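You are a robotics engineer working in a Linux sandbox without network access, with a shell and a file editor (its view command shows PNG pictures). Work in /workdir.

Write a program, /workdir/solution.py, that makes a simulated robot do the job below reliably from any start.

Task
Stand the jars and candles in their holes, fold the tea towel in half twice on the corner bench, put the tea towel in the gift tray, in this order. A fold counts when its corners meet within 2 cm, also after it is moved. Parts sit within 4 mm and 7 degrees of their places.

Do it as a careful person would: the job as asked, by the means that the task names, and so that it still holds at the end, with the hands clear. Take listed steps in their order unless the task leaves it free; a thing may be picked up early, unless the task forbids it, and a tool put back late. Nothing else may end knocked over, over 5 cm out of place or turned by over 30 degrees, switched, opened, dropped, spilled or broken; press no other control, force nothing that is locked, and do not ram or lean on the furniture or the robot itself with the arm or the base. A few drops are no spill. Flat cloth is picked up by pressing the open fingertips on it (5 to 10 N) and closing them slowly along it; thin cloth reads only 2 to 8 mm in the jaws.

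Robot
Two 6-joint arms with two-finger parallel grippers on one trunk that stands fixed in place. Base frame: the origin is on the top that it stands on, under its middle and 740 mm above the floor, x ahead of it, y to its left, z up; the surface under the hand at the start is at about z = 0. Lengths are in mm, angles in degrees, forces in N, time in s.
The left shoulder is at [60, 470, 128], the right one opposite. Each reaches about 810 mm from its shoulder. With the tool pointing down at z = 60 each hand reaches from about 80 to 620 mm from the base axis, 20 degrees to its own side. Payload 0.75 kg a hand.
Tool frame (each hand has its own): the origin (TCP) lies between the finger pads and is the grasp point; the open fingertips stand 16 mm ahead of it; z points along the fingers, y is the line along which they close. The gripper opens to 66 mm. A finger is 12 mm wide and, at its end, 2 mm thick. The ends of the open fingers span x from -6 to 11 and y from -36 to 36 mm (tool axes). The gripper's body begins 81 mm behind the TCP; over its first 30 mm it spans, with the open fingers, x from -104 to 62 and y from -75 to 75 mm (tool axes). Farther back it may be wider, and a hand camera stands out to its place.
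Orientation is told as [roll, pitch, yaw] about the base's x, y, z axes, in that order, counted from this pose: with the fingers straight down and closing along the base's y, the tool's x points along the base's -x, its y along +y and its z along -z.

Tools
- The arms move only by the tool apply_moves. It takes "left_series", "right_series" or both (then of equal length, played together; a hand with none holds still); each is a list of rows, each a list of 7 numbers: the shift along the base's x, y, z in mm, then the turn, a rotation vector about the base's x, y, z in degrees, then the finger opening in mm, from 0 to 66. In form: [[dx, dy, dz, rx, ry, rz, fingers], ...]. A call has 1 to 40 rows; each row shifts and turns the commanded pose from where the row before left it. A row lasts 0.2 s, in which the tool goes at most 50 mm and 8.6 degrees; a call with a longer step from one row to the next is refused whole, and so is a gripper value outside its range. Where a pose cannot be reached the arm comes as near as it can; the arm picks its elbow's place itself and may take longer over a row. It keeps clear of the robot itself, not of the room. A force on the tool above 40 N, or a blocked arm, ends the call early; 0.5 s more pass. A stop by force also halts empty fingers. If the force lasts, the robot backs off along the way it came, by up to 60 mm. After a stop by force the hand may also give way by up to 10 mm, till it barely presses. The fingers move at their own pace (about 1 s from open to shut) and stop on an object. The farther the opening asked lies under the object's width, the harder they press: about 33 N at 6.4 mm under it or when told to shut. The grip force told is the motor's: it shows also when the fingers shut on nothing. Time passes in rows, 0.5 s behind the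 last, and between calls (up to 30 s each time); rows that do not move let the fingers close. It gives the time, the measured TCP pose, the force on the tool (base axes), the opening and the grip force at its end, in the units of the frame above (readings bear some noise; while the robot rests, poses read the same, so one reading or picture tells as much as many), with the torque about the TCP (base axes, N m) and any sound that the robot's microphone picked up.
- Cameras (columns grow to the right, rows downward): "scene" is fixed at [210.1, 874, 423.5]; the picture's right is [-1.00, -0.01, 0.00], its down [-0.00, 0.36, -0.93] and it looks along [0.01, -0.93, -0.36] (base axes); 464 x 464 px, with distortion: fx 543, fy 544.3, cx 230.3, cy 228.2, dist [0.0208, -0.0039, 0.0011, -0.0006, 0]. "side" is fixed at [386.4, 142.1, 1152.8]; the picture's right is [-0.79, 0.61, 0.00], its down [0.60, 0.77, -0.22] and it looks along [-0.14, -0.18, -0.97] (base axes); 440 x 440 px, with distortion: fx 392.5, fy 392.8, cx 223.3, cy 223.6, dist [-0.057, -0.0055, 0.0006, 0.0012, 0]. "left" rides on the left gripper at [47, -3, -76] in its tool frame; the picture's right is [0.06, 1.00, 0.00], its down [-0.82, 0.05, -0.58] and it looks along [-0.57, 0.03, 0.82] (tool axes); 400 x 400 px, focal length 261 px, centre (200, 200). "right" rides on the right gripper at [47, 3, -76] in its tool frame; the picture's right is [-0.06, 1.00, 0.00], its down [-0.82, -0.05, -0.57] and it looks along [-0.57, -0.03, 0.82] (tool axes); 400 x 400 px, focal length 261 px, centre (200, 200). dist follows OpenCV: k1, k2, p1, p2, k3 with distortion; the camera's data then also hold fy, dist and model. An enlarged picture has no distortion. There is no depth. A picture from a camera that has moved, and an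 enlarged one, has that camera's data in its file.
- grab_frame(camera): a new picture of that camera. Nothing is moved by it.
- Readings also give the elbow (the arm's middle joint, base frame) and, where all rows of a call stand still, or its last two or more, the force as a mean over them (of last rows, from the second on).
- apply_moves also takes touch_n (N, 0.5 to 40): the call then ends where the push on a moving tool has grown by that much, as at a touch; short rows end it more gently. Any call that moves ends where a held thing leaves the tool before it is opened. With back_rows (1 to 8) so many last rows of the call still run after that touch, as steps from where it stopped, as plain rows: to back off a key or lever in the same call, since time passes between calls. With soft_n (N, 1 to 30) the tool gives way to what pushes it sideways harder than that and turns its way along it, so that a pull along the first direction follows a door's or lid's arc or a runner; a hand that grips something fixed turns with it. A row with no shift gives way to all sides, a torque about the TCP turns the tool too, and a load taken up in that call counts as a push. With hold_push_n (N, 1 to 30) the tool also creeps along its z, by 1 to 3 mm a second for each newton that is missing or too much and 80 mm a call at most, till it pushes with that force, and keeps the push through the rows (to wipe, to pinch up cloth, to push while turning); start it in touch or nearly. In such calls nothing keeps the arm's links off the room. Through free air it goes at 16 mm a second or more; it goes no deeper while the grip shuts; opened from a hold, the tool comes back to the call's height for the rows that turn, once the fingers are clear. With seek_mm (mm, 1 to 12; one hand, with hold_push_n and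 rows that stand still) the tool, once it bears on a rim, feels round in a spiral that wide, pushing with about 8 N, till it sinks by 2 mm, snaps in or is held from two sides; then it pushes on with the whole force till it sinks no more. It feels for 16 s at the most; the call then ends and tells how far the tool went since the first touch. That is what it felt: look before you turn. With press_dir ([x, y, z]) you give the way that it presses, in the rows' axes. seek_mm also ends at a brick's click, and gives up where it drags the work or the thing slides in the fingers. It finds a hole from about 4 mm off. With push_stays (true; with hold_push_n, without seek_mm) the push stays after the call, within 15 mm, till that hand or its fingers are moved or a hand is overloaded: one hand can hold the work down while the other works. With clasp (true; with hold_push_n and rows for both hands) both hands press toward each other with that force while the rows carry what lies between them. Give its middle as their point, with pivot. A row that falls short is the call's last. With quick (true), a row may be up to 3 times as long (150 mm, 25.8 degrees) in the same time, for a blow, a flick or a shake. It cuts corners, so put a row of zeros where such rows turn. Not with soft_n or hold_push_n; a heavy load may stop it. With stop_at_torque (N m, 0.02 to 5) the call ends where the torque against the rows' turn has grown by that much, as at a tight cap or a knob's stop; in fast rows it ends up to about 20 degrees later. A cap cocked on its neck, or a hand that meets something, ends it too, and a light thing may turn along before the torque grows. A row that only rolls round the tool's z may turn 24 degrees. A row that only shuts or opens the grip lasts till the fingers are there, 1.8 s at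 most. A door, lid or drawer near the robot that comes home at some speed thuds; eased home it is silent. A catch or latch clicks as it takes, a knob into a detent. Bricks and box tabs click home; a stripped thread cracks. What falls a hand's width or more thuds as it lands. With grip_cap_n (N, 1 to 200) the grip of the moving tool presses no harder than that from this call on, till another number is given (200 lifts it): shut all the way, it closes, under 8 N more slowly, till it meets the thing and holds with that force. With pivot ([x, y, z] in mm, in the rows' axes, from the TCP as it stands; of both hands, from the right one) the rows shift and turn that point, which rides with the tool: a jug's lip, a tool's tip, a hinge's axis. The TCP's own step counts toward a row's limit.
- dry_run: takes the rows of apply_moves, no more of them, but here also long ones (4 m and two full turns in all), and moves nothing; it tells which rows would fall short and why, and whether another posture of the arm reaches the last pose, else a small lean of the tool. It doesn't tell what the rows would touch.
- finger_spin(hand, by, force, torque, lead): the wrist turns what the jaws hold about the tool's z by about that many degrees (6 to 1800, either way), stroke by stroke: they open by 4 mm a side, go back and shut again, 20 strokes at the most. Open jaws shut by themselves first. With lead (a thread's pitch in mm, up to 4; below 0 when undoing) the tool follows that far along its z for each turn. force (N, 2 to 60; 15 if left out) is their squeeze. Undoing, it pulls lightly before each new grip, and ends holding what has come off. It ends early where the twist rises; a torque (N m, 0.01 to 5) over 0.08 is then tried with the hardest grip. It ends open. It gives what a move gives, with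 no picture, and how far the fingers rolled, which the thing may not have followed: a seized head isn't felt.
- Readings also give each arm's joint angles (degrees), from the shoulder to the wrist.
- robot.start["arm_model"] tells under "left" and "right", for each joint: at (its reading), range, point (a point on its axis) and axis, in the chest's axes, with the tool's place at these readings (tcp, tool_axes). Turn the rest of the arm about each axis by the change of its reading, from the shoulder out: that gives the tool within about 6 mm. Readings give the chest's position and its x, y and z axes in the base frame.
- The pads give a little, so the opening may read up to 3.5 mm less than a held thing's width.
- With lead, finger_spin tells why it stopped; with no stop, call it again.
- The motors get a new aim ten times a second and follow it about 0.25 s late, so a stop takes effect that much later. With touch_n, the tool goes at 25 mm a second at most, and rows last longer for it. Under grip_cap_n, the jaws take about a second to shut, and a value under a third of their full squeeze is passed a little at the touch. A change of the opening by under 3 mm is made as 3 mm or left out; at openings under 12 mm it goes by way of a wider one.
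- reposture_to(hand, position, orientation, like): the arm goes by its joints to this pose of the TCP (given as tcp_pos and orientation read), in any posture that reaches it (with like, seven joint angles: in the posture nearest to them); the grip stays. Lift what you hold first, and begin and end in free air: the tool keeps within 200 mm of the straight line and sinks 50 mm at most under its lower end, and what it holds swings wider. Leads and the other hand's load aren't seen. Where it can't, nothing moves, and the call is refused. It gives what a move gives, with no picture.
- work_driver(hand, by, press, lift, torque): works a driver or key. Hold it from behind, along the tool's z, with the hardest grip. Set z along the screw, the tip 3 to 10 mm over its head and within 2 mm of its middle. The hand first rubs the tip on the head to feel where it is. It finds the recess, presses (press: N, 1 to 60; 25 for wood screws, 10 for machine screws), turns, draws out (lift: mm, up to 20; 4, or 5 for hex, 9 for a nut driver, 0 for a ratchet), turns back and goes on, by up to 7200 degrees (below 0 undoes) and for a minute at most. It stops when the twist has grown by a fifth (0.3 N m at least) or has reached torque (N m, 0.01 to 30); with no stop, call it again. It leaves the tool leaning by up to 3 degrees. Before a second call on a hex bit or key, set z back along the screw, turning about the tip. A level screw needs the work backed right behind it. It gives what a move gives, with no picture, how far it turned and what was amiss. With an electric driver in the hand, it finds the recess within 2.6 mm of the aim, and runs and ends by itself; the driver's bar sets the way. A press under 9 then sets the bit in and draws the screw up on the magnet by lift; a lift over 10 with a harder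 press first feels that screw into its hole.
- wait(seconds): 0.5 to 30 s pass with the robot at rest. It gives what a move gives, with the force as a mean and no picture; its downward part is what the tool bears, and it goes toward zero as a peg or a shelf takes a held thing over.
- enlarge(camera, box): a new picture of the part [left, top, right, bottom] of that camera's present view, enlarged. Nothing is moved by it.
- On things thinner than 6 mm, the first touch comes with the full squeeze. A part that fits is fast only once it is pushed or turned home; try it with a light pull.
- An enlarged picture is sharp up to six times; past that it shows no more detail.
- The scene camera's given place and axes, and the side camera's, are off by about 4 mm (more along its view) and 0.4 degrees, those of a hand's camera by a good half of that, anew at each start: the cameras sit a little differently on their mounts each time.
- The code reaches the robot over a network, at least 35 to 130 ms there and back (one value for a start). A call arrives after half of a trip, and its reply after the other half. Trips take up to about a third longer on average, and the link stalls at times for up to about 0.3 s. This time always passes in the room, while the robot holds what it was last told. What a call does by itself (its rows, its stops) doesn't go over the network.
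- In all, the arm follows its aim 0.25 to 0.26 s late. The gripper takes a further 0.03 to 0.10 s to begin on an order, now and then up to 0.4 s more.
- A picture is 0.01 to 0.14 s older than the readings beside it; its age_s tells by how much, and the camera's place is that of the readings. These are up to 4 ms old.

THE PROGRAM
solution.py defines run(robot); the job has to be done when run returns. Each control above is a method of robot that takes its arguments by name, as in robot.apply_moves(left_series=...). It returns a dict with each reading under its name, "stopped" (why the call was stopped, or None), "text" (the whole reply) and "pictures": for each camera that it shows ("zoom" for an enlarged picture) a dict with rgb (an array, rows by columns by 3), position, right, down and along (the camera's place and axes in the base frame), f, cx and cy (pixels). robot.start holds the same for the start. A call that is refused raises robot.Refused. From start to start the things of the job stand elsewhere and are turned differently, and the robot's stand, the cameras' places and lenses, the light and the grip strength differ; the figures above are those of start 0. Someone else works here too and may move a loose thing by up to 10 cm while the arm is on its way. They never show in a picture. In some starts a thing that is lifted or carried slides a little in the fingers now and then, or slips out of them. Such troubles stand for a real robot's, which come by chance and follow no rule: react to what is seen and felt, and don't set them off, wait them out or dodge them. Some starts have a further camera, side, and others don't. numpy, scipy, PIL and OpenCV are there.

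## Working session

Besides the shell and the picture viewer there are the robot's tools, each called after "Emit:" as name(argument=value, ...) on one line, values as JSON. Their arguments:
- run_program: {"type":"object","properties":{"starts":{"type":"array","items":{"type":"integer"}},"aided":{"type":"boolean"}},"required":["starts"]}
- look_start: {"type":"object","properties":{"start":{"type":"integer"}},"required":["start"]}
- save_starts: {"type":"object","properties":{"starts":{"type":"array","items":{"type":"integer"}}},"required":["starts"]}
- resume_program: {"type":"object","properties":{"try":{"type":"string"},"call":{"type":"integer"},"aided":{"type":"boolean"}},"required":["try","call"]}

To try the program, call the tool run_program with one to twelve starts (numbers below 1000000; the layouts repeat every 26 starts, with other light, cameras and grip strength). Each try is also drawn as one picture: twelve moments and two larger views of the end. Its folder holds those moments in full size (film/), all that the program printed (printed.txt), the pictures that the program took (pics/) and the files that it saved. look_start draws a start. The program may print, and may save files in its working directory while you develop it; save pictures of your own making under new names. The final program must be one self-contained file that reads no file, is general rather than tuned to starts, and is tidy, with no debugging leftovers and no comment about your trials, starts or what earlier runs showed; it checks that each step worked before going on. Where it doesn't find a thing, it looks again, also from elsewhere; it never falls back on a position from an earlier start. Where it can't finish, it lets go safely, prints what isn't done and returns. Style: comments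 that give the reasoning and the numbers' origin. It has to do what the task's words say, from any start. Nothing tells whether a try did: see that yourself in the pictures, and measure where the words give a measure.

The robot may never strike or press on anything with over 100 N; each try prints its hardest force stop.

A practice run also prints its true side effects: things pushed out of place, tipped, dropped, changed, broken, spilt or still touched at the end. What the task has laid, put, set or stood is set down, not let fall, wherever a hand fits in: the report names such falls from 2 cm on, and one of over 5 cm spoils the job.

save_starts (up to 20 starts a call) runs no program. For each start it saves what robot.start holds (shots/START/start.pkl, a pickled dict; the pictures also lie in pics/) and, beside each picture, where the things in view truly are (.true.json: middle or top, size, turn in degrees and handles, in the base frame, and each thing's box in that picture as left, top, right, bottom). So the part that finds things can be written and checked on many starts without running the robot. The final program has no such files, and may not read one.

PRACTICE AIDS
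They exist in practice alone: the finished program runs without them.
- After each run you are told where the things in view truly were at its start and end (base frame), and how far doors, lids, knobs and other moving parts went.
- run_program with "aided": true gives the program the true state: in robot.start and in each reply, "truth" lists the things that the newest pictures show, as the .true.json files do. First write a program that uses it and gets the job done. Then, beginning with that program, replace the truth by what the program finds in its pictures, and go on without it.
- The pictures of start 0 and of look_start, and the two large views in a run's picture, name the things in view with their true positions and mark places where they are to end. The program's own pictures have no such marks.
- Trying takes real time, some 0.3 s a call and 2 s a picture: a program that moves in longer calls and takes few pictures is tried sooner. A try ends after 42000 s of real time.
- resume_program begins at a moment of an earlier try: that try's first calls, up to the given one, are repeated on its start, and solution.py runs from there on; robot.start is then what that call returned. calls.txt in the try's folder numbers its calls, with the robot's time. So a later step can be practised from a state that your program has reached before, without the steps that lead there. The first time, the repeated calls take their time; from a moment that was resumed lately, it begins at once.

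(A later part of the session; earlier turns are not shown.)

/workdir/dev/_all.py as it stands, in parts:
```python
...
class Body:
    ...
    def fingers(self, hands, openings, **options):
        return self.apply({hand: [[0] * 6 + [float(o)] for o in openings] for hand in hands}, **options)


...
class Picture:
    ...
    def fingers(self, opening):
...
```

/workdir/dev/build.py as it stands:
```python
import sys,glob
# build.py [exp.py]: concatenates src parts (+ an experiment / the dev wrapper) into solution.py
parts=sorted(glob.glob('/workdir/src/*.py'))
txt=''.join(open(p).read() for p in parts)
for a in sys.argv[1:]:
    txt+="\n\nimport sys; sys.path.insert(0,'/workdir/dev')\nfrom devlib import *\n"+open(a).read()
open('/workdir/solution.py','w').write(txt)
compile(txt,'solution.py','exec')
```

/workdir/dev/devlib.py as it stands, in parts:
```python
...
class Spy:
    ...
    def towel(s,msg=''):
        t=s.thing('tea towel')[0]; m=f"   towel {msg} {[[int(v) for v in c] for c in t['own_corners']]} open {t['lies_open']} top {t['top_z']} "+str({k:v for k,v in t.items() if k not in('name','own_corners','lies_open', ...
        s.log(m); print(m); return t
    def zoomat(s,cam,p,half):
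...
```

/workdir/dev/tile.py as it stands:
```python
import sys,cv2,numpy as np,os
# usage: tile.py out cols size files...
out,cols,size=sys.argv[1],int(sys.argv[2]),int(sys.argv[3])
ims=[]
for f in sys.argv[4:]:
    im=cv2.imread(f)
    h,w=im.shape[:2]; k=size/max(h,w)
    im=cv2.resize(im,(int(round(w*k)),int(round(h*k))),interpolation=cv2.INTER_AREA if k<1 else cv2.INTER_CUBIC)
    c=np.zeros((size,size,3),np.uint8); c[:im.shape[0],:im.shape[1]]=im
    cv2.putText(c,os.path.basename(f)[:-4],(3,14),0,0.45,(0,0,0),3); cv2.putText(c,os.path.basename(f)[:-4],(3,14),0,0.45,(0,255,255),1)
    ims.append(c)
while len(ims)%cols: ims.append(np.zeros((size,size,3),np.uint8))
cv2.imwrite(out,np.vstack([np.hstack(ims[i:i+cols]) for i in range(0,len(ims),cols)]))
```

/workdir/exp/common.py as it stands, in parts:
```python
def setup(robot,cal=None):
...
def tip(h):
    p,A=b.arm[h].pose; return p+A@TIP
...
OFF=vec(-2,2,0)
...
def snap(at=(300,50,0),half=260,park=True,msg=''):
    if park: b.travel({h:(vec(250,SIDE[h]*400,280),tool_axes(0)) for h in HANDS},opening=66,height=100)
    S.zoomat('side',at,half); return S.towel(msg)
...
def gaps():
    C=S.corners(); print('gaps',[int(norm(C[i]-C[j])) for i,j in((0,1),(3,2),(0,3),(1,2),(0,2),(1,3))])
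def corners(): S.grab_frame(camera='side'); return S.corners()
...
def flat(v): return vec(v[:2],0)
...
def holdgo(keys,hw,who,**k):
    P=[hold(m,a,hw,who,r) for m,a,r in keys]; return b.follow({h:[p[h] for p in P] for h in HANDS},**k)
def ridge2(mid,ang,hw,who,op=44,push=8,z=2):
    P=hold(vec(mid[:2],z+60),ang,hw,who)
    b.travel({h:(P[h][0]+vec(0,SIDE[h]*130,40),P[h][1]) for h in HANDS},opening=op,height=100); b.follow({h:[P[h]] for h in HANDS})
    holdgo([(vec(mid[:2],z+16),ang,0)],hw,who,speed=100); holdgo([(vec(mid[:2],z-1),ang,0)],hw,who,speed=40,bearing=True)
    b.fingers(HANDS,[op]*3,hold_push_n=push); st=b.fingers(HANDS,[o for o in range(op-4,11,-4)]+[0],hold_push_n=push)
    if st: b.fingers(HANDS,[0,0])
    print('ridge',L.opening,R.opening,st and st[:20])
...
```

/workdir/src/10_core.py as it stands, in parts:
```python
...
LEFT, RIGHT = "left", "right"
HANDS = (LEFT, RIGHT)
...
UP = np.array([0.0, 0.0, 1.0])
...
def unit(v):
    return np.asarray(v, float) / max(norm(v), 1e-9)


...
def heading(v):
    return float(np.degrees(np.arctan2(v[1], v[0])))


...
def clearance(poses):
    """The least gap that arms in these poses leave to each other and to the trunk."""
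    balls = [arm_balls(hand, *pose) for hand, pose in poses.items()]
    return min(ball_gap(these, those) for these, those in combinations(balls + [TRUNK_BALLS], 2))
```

View /workdir/viz/a.png

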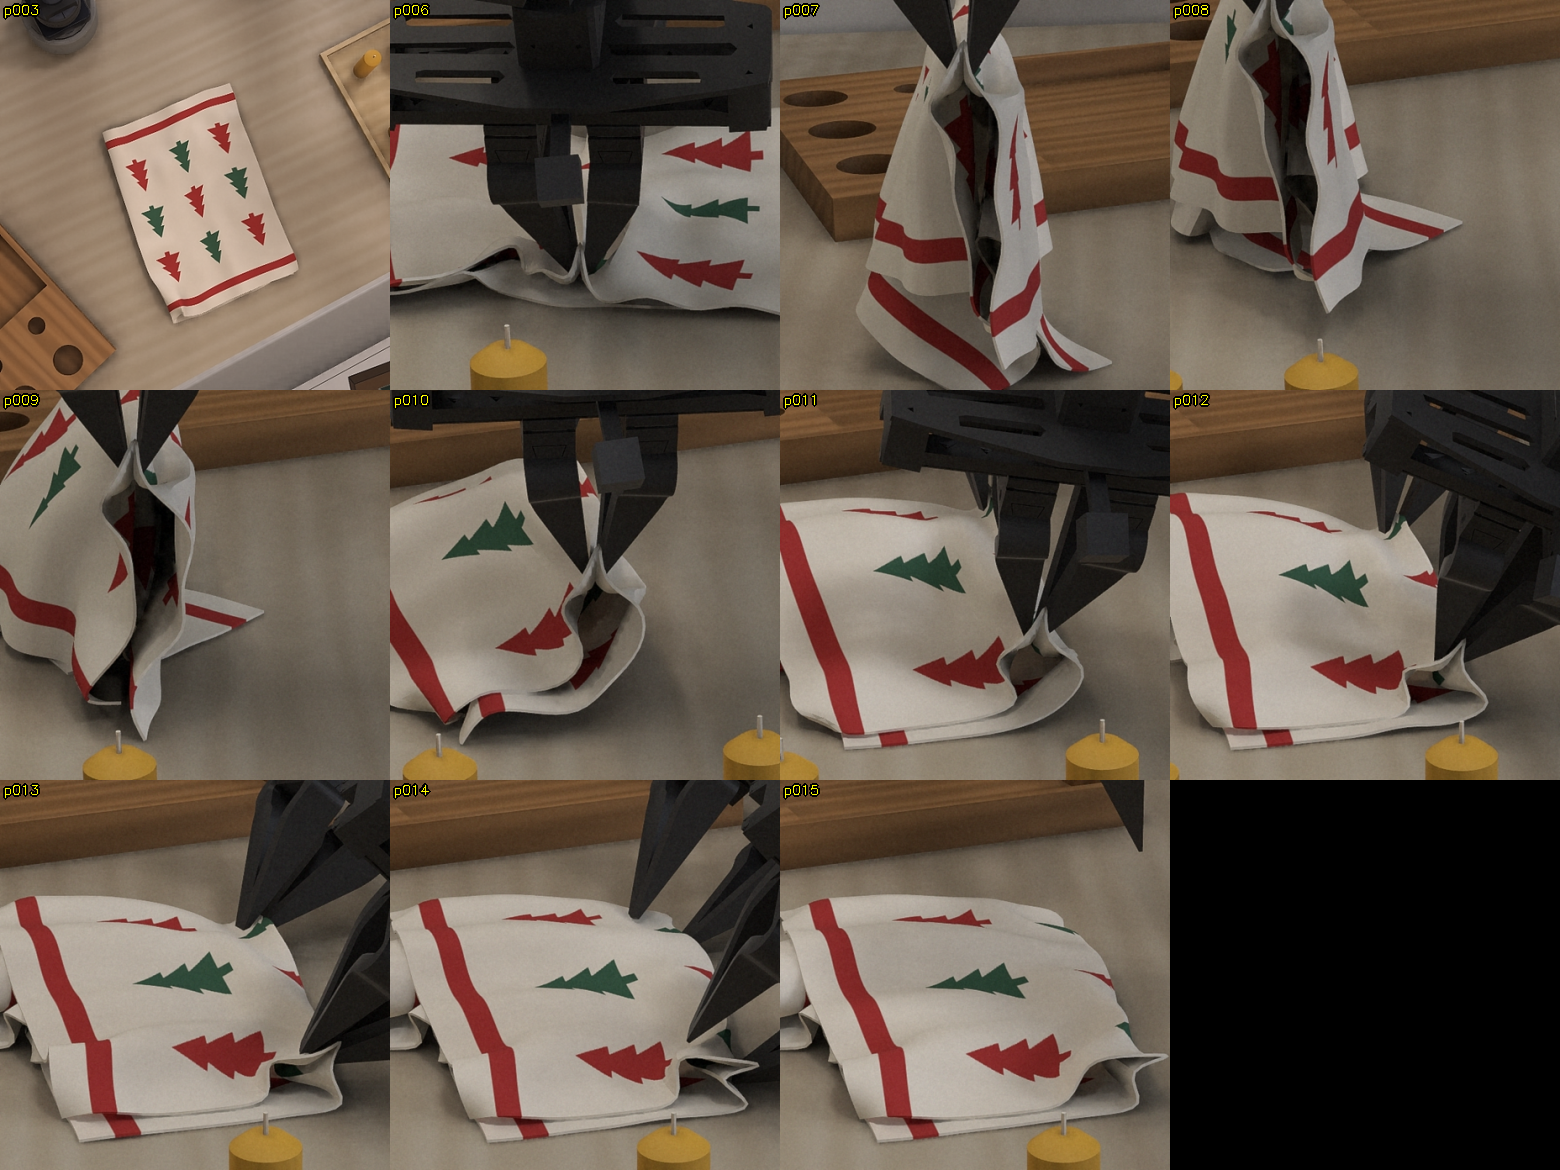

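```bash
cd /workdir
grep -n "" runs/056_start2/calls.txt | sed -n 190,202p
cat > exp/f1.py <<'E'
def run(robot):
    setup(robot,'010_start2')
    C=corners(); l,r=flat(C[0]+C[1])/2,flat(C[2]+C[3])/2; n=unit(l-r); d=np.cross(n,UP); hw=72; who={LEFT:(1,180,26),RIGHT:(-1,0,26)}
    mid=(l+r)/2-OFF-(22+hw)*d; a=heading(d); ridge2(mid,a,hw,who,push=18); y=50; z=lambda p:S.zoomat('scene',p,75); z(tip(LEFT)+20*UP)
    holdgo([(mid+50*UP,a,0),((mid[0],y,110),90,0),((340,y,155),90,0),((355,y,155),90,0)],hw,who,speed=100,rest=4); S.towel(); z((355,y+90,100))
    for s,zz,r in ((24,123,0),(0,100,0),(-52,55,-15),(-90,27,-30),(-113,16,-40),(-135,12,-45)):
        holdgo([((340+s,y,zz),90,r)],hw,who,speed=80)
        if s in (-52,-113,-135): z((320+s/2,y+90,45)); S.towel()
    b.fingers(HANDS,[24]); holdgo([((180,y,40),90,-45),((180,y,100),90,0)],hw,who); z((260,y+90,45)); gaps(); snap((260,50,0),150)
E
python3 dev/build.py exp/common.py exp/f1.py
```

```text
190:190 258.0 s apply_moves
191:191 259.5 s apply_moves
192:192 260.9 s apply_moves
193:193 262.3 s apply_moves
194:194 263.8 s apply_moves
195:195 267.4 s apply_moves
196:196 267.5 s grab_frame
197:197 267.7 s enlarge
198:198 267.8 s grab_frame
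199:199 271.3 s apply_moves
200:200 272.9 s apply_moves
201:201 274.3 s apply_moves
202:202 275.8 s apply_moves
```

```bash
cd /workdir && cat exp/f1.py && cat exp/common.py && wc -l src/*.py
```

```text
def run(robot):
    setup(robot,'010_start2')
    C=corners(); l,r=flat(C[0]+C[1])/2,flat(C[2]+C[3])/2; n=unit(l-r); d=np.cross(n,UP); hw=72; who={LEFT:(1,180,26),RIGHT:(-1,0,26)}
    mid=(l+r)/2-OFF-(22+hw)*d; a=heading(d); ridge2(mid,a,hw,who,push=18); y=50; z=lambda p:S.zoomat('scene',p,75); z(tip(LEFT)+20*UP)
    holdgo([(mid+50*UP,a,0),((mid[0],y,110),90,0),((340,y,155),90,0),((355,y,155),90,0)],hw,who,speed=100,rest=4); S.towel(); z((355,y+90,100))
    for s,zz,r in ((24,123,0),(0,100,0),(-52,55,-15),(-90,27,-30),(-113,16,-40),(-135,12,-45)):
        holdgo([((340+s,y,zz),90,r)],hw,who,speed=80)
        if s in (-52,-113,-135): z((320+s/2,y+90,45)); S.towel()
    b.fingers(HANDS,[24]); holdgo([((180,y,40),90,-45),((180,y,100),90,0)],hw,who); z((260,y+90,45)); gaps(); snap((260,50,0),150)
def setup(robot,cal=None):
    global SPY,S,b,e,L,R
    S=SPY=Spy(robot); b=Body(S); L,R=b.arm[LEFT],b.arm[RIGHT]
    if cal is None:
        e=Eyes(b); survey_arms(b,e); save_cal(); return
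    st=pickle.load(open('/workdir/shots/0/start.pkl','rb'))
    e=Eyes.__new__(Eyes); e.body,e.robot=b,S; e.survey=Survey(b); _f=type('F',(),{'start':st}); e.room=Eyes(Body(_f)).room
    e.mount,e.tint,e.survey.covariance,tp,terms=pickle.load(open(f'/workdir/runs/{cal}/cal.pkl','rb'))[:5]
    e.survey.tray=Tray(tp); S.start=dict(S.start); S.start['pictures']={h:st['pictures'][h] for h in HANDS}
    for h in HANDS: b.arm[h].bias.terms=terms[h]
    save_cal()
def save_cal():
    pickle.dump((e.mount,e.tint,e.survey.covariance,e.tray.pose,{h:b.arm[h].bias.terms for h in HANDS}),open(f'cal.pkl','wb'))
def best_grip(hand,p,close_dir,sgns=(90,-90)):
    best=None
    for sgn in sgns:
        for lean in range(-40,41,5):
            yaw=close_dir+sgn; A=tool_axes(yaw,lean); q=vec(p[:2],0)-16*A[:,2]
            m=min(joint_margin(hand,q,A),joint_margin(hand,q+60*UP,A))
            sc=min(m,4)*20-abs(lean)-abs(joints(hand,q,A)[5])*.05
            if best is None or sc>best[0]: best=(sc,A,m,yaw,lean)
    return best[1]
TIP=vec(3.7,0,16)
def tip(h):
    p,A=b.arm[h].pose; return p+A@TIP
def at_tip(p,A,z=0): return vec(p[:2],z)-A@TIP,A
def xpinch(goals,op=50,push=8,steps=16,hover=45,z=0,lift=30,height=100,press=4):
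    hs=list(goals)
    b.travel({h:at_tip(p,A,z+hover) for h,(p,A) in goals.items()},opening=op,height=height)
    b.follow({h:[at_tip(p,A,z+16)] for h,(p,A) in goals.items()},speed=100,rest=1)
    b.follow({h:[at_tip(p,A,z-1)] for h,(p,A) in goals.items()},speed=40,rest=1)
    for h in hs:
        a=b.arm[h]; t1=tip(h); roll=lambda:np.degrees(a.axes[2,1]); r0=roll()
        b.fingers([h],[op]*press,hold_push_n=push); t0=tip(h); r1=roll()
        st=b.fingers([h],list(np.linspace(op,0,steps+1)[1:]),hold_push_n=push)
        if st: b.fingers([h],[0,0])
        m='pinch %s aim %s down %s press %s shut %s roll %.1f %.1f %.1f'%(h[0],goals[h][0][:2],t1,t0,tip(h),r0,r1,roll()); print(m,a.opening,a.grip,st and 'stop')
    if lift:
        b.shift({h:(0,0,lift+20) for h in hs},rows=3); print('  lifted',[(int(tip(h)[2]),b.arm[h].opening,b.arm[h].grip) for h in hs])
def carry(h,p,yaw,lean=0):
    # tip at p; tilts outward as little as the reach needs
    out=heading(p-SHOULDER[h])
    for t in range(0,91,3):
        A=turn(-t*toward(out+90))@tool_axes(yaw,lean); q=p-A@TIP
        if joint_margin(h,q,A)>3: return q,A
    print('unreachable',h,p); return q,A
def pair(keys,y0,hw,yaw=0):
    return {h:[carry(h,vec(x,y0+SIDE[h]*hw,z),yaw,lean) for x,z,lean in keys] for h in HANDS}
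def stretch(limit=4,n=12):
    for i in range(n):
        b.shift({LEFT:(0,3,0),RIGHT:(0,-3,0)},rows=1); t=(R.force[1]-L.force[1])/2
        if t>5+limit: break
    print('stretch %.0f tension %.1f'%(norm(tip(LEFT)-tip(RIGHT)),t),L.opening,R.opening); return norm(tip(LEFT)-tip(RIGHT))
OFF=vec(-2,2,0)
def keep(pic):
    pickle.dump(dict(hand=pic.hand,lens=(pic.lens.place,pic.lens.axes,pic.lens.focal,pic.lens.centre),tool=pic.tool,opening=b.arm[pic.hand].opening,tint=pic.tint,truth=S.truth),open(f'k{S.np:03d}.pkl','wb')); return pic
_look=Eyes.look
Eyes.look=lambda self,*a,**k: keep(_look(self,*a,**k))
def view(h,eye,target,roll=0,**k):
    b.travel({h:view_pose(h,vec(eye),vec(target),roll)},opening=66); return e.look(h,**k)
def stripe_y(pic,x,near):
    plan=Plan((x-20,near-35),(x+20,near+35),1.0); red=plan.draw(pic.lens,(pic.yellow<-.4)&pic.free,2).mean(1)
    return (red*plan.xy[:,0,1]).sum()/red.sum()
def jaws(h):
    return keep(e.picture(h,S.enlarge(camera=h,box=[130,70,270,210])['pictures']['zoom']))
def snap(at=(300,50,0),half=260,park=True,msg=''):
    if park: b.travel({h:(vec(250,SIDE[h]*400,280),tool_axes(0)) for h in HANDS},opening=66,height=100)
    S.zoomat('side',at,half); return S.towel(msg)
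def down(goals,op,hover=45,z=0,height=100):
    b.travel({h:at_tip(p,A,z+hover) for h,(p,A) in goals.items()},opening=op,height=height)
    b.follow({h:[at_tip(p,A,z+16)] for h,(p,A) in goals.items()},speed=100,rest=1)
    b.follow({h:[at_tip(p,A,z-1)] for h,(p,A) in goals.items()},speed=40,rest=1,bearing=True)
def up(hs,by=60):
    b.shift({h:(0,0,by+20) for h in hs},rows=4)
def wipe(h,p,by,A,op=40,push=6,step=8):
    down({h:(p,A)},op); b.fingers([h],[op]*3,hold_push_n=push); t0=tip(h)
    st=b.shift({h:by},rows=int(norm(by)/step)+1,hold_push_n=push); print('wipe',t0,tip(h),b.arm[h].force,st); up([h])
def pinch2(goals,op=44,push=8,steps=16,lift=30):
    hs=list(goals); down(goals,op)
    b.fingers(hs,[op]*4,hold_push_n=push); t0={h:tip(h) for h in hs}
    st=b.fingers(hs,list(np.linspace(op,0,steps+1)[1:]),hold_push_n=push)
    if st: b.fingers(hs,[0,0])
    t1={h:tip(h) for h in hs}
    b.shift({h:(0,0,lift+20) for h in hs},rows=3)
    for h in hs: print('pinch',h[0],'aim',goals[h][0][:2],'press',t0[h],'shut',t1[h],'up',tip(h),b.arm[h].opening,st and 'stop')
def unpinch(hs,op=44,push=5,steps=10):
    b.fingers(hs,[0]*3,hold_push_n=push)
    b.fingers(hs,list(np.linspace(0,op,steps+1)[1:])+[op],hold_push_n=push); print('unpinch',[tip(h) for h in hs]); up(hs)
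def inset(C,i,u,v):
    # point u along the long edge and v along the short edge from corner i
    return vec((C[i]+u*unit(C[i^1]-C[i])+v*unit(C[3-i]-C[i]))[:2],0)-OFF
def duo(mid,angle,hw,lean,roll=0):
    # hands either side of mid; angle = direction in which the closing line points (0: along x); roll tips the fingers that way
    out={}
    for h in HANDS:
        A=turn(-roll*toward(angle+90))@tool_axes(angle-90*SIDE[h],lean); p=vec(mid)+SIDE[h]*hw*toward(angle+90); out[h]=(p-A@TIP,A)
        if joint_margin(h,*out[h])<0: print('reach',h,p,joint_margin(h,*out[h]))
    return out
def duopath(keys,hw,lean,**k):
    P=[duo(m,a,hw,lean,r) for m,a,r in keys]; return b.follow({h:[p[h] for p in P] for h in HANDS},**k)
def gaps():
    C=S.corners(); print('gaps',[int(norm(C[i]-C[j])) for i,j in((0,1),(3,2),(0,3),(1,2),(0,2),(1,3))])
def corners(): S.grab_frame(camera='side'); return S.corners()
def pull_apart(mid,ang,half,by,push=4,op=60):
    P=duo(mid,ang,half,5); down({h:(P[h][0]+P[h][1]@TIP,P[h][1]) for h in HANDS},op,height=45); b.fingers(HANDS,[op]*2,hold_push_n=push)
    d=toward(ang+90); b.shift({h:SIDE[h]*by*d for h in HANDS},rows=int(by/5),hold_push_n=push); f=(R.force-L.force)@d/2; s=norm(tip(LEFT)-tip(RIGHT))-2*half; up(HANDS,30); return round(f,1),round(s)
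def drag2(P0,P1,lean=20,push=4,op=40):
    a0=heading(P0[LEFT]-P0[RIGHT])-90; down({h:(P0[h],tool_axes(a0-90*SIDE[h],lean)) for h in HANDS},op); b.fingers(HANDS,[op]*2,hold_push_n=push)
    n=int(max(norm(P1[h]-P0[h]) for h in HANDS)/10)+1; da=wrap(heading(P1[LEFT]-P1[RIGHT])-90-a0)
    b.apply({h:[vec((P1[h]-P0[h])/n,0,0,da/n,op).tolist()]*n for h in HANDS},hold_push_n=push); up(HANDS)
def drag_axes(h,pts):
    best=None
    for yaw in range(0,360,15):
        for lean in (0,10,20,30):
            A=tool_axes(yaw,lean); m=min(joint_margin(h,*at_tip(p,A,z)) for p in pts for z in (0,60))
            sc=20*min(m-3,0)-.5*lean-.1*abs(wrap(yaw-heading(pts[0]-SHOULDER[h])))
            if best is None or sc>best[0]: best=(sc,A)
    return best[1]
def drags(D,push=4,op=0,step=14):
    # D: hand -> list of points
    A={h:drag_axes(h,D[h]) for h in D}; hs=list(D)
    for h in hs: down({h:(D[h][0],A[h])},op,height=130)
    b.fingers(hs,[op]*2,hold_push_n=push)
    for k in range(1,len(D[hs[0]])):
        d={h:vec((D[h][k]-tip(h))[:2],0) for h in hs}; st=b.shift(d,rows=int(max(norm(v) for v in d.values())/step)+1,hold_push_n=push)
    print('drag',[(tip(h),b.arm[h].force) for h in hs],st); up(hs,80)
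CLOSE=[40,36,32,28,24,20,16,12,0]
def ridge(P,lean=15,op=44,push=8):
    a=heading(P[LEFT]-P[RIGHT])-90; down({h:(P[h],tool_axes(a-90*SIDE[h],lean)) for h in HANDS},op); b.fingers(HANDS,[op]*3,hold_push_n=push)
    st=b.fingers(HANDS,[o for o in range(op-4,11,-4)]+[0],hold_push_n=push)
    if st: b.fingers(HANDS,[0,0])
    print('ridge',L.opening,R.opening,st and st[:20]); return (P[LEFT]+P[RIGHT])/2,a,norm(P[LEFT]-P[RIGHT])/2
def duo2(mid,angle,hw,roll=0,least=15):
    for lean in range(least,80,3):
        out={}
        for h in HANDS:
            A=turn(-roll*toward(angle+90))@tool_axes(angle-90*SIDE[h],lean); p=vec(mid)+SIDE[h]*hw*toward(angle+90); out[h]=(p-A@TIP,A)
        if min(joint_margin(h,*out[h]) for h in HANDS)>2: return out
    print('reach',mid); return out
def duogo(keys,hw,least=15,**k):
    P=[duo2(m,a,hw,r,least) for m,a,r in keys]; return b.follow({h:[p[h] for p in P] for h in HANDS},**k)
def slide(h,anchor,out,op0=28,op1=16,push=6,dz=2.0):
    # anchor finger at `anchor`, the other one op0 further in (against `out`)
    A=best_grip(h,anchor,heading(out)); mid=anchor-out*(op0/2+1)-OFF; C=corners(); ax=np.cross(UP,out); tilt=lambda o:np.degrees(dz/(o+2))
    down({h:(mid,turn(ax*tilt(op0))@A)},op0,height=50,z=2); b.fingers([h],[op0]*3,hold_push_n=push)
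    ops=list(range(op0-4,op1-1,-4))
    st=b.apply({h:[vec(out*2,ax*(tilt(o)-tilt(o+4)),o).tolist() for o in ops]+[[0]*6+[op1]]},hold_push_n=push)
    b.move(h,b.arm[h].place+40*UP); C2=corners()
    print('slide',h[0],dz,push,op0,op1,'out',int(heading(out)),'moved',np.round((C2-C)@out),st or ''); gaps()
def flat(v): return vec(v[:2],0)
def align1(dzs,push=6,tol=6):
    for dz in dzs:
        C=corners(); opts=[]
        for t,u,t2,u2,h in ((0,1,3,2,LEFT),(3,2,0,1,RIGHT)):
            side=unit(flat(C[u]-C[u2])); free=np.cross(side,UP)*SIDE[h]
            opts+=[((C[u]-C[t])@n,h,flat(C[u]),n,o) for n,o in ((side,free),(free,side))]
        g,h,c,n,o=max(opts,key=lambda x:x[0])
        if g<tol: break
        st=int(np.clip(4*round((g-2)/4),4,12)); slide(h,c-30*o-n*max(3,g-16),n,16+st,16,push,dz)
def hold(mid,ang,hw,who,roll=0):
    # who: hand -> (end +-1 along ang, yaw flip, lean); roll about the line, fingers tipped toward ang+90; each hand rolls as reach needs
    out={}
    for h,(end,flip,lean) in who.items():
        p=vec(mid)+end*hw*toward(ang)
        for dr in sorted(range(-60,61,3),key=abs):
            A=turn((roll+dr)*toward(ang))@tool_axes(ang+flip,lean); out[h]=(p-A@TIP,A)
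            if joint_margin(h,*out[h])>2: break
        if dr: print('roll',h[0],roll+dr,end=' ')
    c=clearance(out)
    if c<15: print('clear',int(c),end=' ')
    return out
def holdgo(keys,hw,who,**k):
    P=[hold(m,a,hw,who,r) for m,a,r in keys]; return b.follow({h:[p[h] for p in P] for h in HANDS},**k)
def ridge2(mid,ang,hw,who,op=44,push=8,z=2):
    P=hold(vec(mid[:2],z+60),ang,hw,who)
    b.travel({h:(P[h][0]+vec(0,SIDE[h]*130,40),P[h][1]) for h in HANDS},opening=op,height=100); b.follow({h:[P[h]] for h in HANDS})
    holdgo([(vec(mid[:2],z+16),ang,0)],hw,who,speed=100); holdgo([(vec(mid[:2],z-1),ang,0)],hw,who,speed=40,bearing=True)
    b.fingers(HANDS,[op]*3,hold_push_n=push); st=b.fingers(HANDS,[o for o in range(op-4,11,-4)]+[0],hold_push_n=push)
    if st: b.fingers(HANDS,[0,0])
    print('ridge',L.opening,R.opening,st and st[:20])
def fold2(ye=75,bias=3,x=None):
    C=corners(); l,r=flat(C[0]+C[1])/2,flat(C[2]+C[3])/2; n=unit(l-r); d=np.cross(n,UP); hw=72; who={LEFT:(1,0,2),RIGHT:(-1,0,23)}
    mid=(l+r)/2-OFF-(22+hw)*d+bias*n; a=heading(d); ridge2(mid,a,hw,who); x=x or mid[0]
    holdgo([(mid+50*UP,a,0),((x,mid[1],110),0,0),((x,ye,155),0,0),((x,ye+15,155),0,0)],hw,who,speed=100,rest=4); S.towel()
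    holdgo([((x,ye+s,z),0,r) for s,z,r in ((24,123,0),(0,100,0),(-52,55,0),(-90,27,5),(-113,16,10))],hw,who,speed=80,rest=2)
    b.fingers(HANDS,[28]); b.follow({h:[(b.arm[h].place+vec(0,-10,60),b.arm[h].axes)] for h in HANDS},speed=100)
    b.follow({h:[(b.arm[h].place+vec(0,SIDE[h]*150,60),b.arm[h].axes)] for h in HANDS})
  152 src/10_core.py
   39 src/15_bias.py
  189 src/20_motion.py
  212 src/30_picture.py
  175 src/40_tray.py
  129 src/45_eyes.py
   46 src/50_survey.py
  148 src/55_parts_sight.py
  235 src/60_parts.py
 1325 total
```

Emit:
resume_program(try="runs/056_start2", call=197, aided=true)

```text
start 2: the program ran to its end; ended at 307 s after 26 calls; force stops 0; side effects: none; picture: runs/057_start2/film.png
truly, at the start (base frame, mm): gift tray middle [317.0, -305.0, 12.0], turned -74.0 degrees; jam jar middle [256.0, 394.0, 33.0], turned -90.0 degrees; jam jar middle [330.0, 394.0, 33.0], turned -90.0 degrees; jam jar middle [404.0, 394.0, 33.0], turned -90.0 degrees; beeswax candle middle [256.0, 326.0, 41.0], turned -90.0 degrees; beeswax candle middle [352.0, 326.0, 41.0], turned -94.0 degrees; beeswax candle middle [404.0, 326.0, 41.0], turned -90.0 degrees; tea towel middle [339.0, 25.0, 21.0], its own corners [[338.0, 142.0, 2.0], [279.0, 7.0, 2.0], [370.0, -80.0, 1.0], [404.0, 107.0, 1.0]], 23% lying open; corner bench top [300.0, 28.0, 0.0], turned -90.0 degrees; gift tray top [262.0, -320.0, 6.0], turned -74.0 degrees; plywood goods board middle [330.0, 362.0, 5.0], turned -90.0 degrees
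truly, at the end (base frame, mm): gift tray middle [317.0, -305.0, 12.0], turned -74.0 degrees; jam jar middle [256.0, 394.0, 33.0], turned -90.0 degrees; jam jar middle [330.0, 394.0, 33.0], turned -90.0 degrees; jam jar middle [404.0, 394.0, 33.0], turned -90.0 degrees; beeswax candle middle [256.0, 326.0, 41.0], turned -90.0 degrees; beeswax candle middle [352.0, 326.0, 41.0], turned -94.0 degrees; beeswax candle middle [404.0, 326.0, 41.0], turned -90.0 degrees; tea towel middle [274.0, 39.0, 17.0], its own corners [[328.0, 142.0, 1.0], [318.0, 78.0, 2.0], [378.0, 50.0, 5.0], [309.0, 152.0, 1.0]], 26% lying open; corner bench top [300.0, 28.0, 0.0], turned -90.0 degrees; gift tray top [262.0, -320.0, 6.0], turned -74.0 degrees; plywood goods board middle [330.0, 362.0, 5.0], turned -90.0 degrees; green t-shirt middle [379.0, 560.0, 35.0], its own corners (two of the hem, then the upper outer ends) [[281.0, 538.0, 2.0], [371.0, 525.0, 1.0], [450.0, 489.0, 1.0], [344.0, 658.0, 1.0]], the middle of its top edge [476.0, 599.0, 8.0], 22% lying open
clear 12 clear 12 clear 12 ridge 4.2 3.9 None
clear 12 clear 12 clear 12 clear 12    towel  [[332, 154, 28], [330, 86, 1], [398, 91, 4], [367, 145, 54]] open 0.15 top 159.0 
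clear 12 clear 12 clear 12    towel  [[359, 144, 1], [329, 86, 1], [401, 89, 5], [366, 140, 1]] open 0.21 top 70.0 
clear 12 clear 12    towel  [[342, 139, 1], [323, 82, 1], [397, 56, 6], [322, 153, 1]] open 0.25 top 44.0 
clear 12    towel  [[324, 139, 1], [318, 78, 1], [375, 49, 5], [299, 152, 5]] open 0.25 top 48.0 
clear 4 clear 12 gaps [64, 123, 21, 66, 104, 74]
   towel  [[328, 142, 1], [318, 78, 2], [378, 50, 5], [309, 152, 1]] open 0.26 top 47.0
```

```bash
cd /workdir && cat dev/z.sh && dev/z.sh 4 390 && cat runs/057_start2/calls.txt | tail -30
```

```text
#!/bin/bash
# z.sh cols size [pattern] : montage of the newest run's zoomed pictures
d=$(ls -d /workdir/runs/* | tail -1); tail -1 $d/calls.txt; grep -h TEXT $d/log.txt | grep -v "stops so far: [0-9]*, the hardest at [0-9]* N'\]" | cut -c1-200 | head -4
python3 /workdir/dev/tile.py /workdir/viz/a.png ${1:-3} ${2:-420} $(grep " pic " $d/log.txt | grep -E "${3:-box}" | awk '{printf "'$d'/p%03d.png\n",$3}')
223 306.8 s enlarge
194 263.8 s apply_moves
195 267.4 s apply_moves
196 267.5 s grab_frame
197 267.7 s enlarge
198 267.9 s grab_frame
199 271.6 s apply_moves
200 273.2 s apply_moves
201 274.6 s apply_moves
202 276.1 s apply_moves
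203 277.5 s apply_moves
204 286.3 s apply_moves
205 286.4 s grab_frame
206 286.6 s enlarge
207 290.0 s apply_moves
208 290.2 s enlarge
209 291.4 s apply_moves
210 292.9 s apply_moves
211 294.7 s apply_moves
212 294.8 s enlarge
213 296.5 s apply_moves
214 297.7 s apply_moves
215 297.9 s enlarge
216 299.1 s apply_moves
217 299.2 s enlarge
218 300.5 s apply_moves
219 302.9 s apply_moves
220 303.1 s enlarge
221 306.6 s apply_moves
222 306.7 s grab_frame
223 306.8 s enlarge
```

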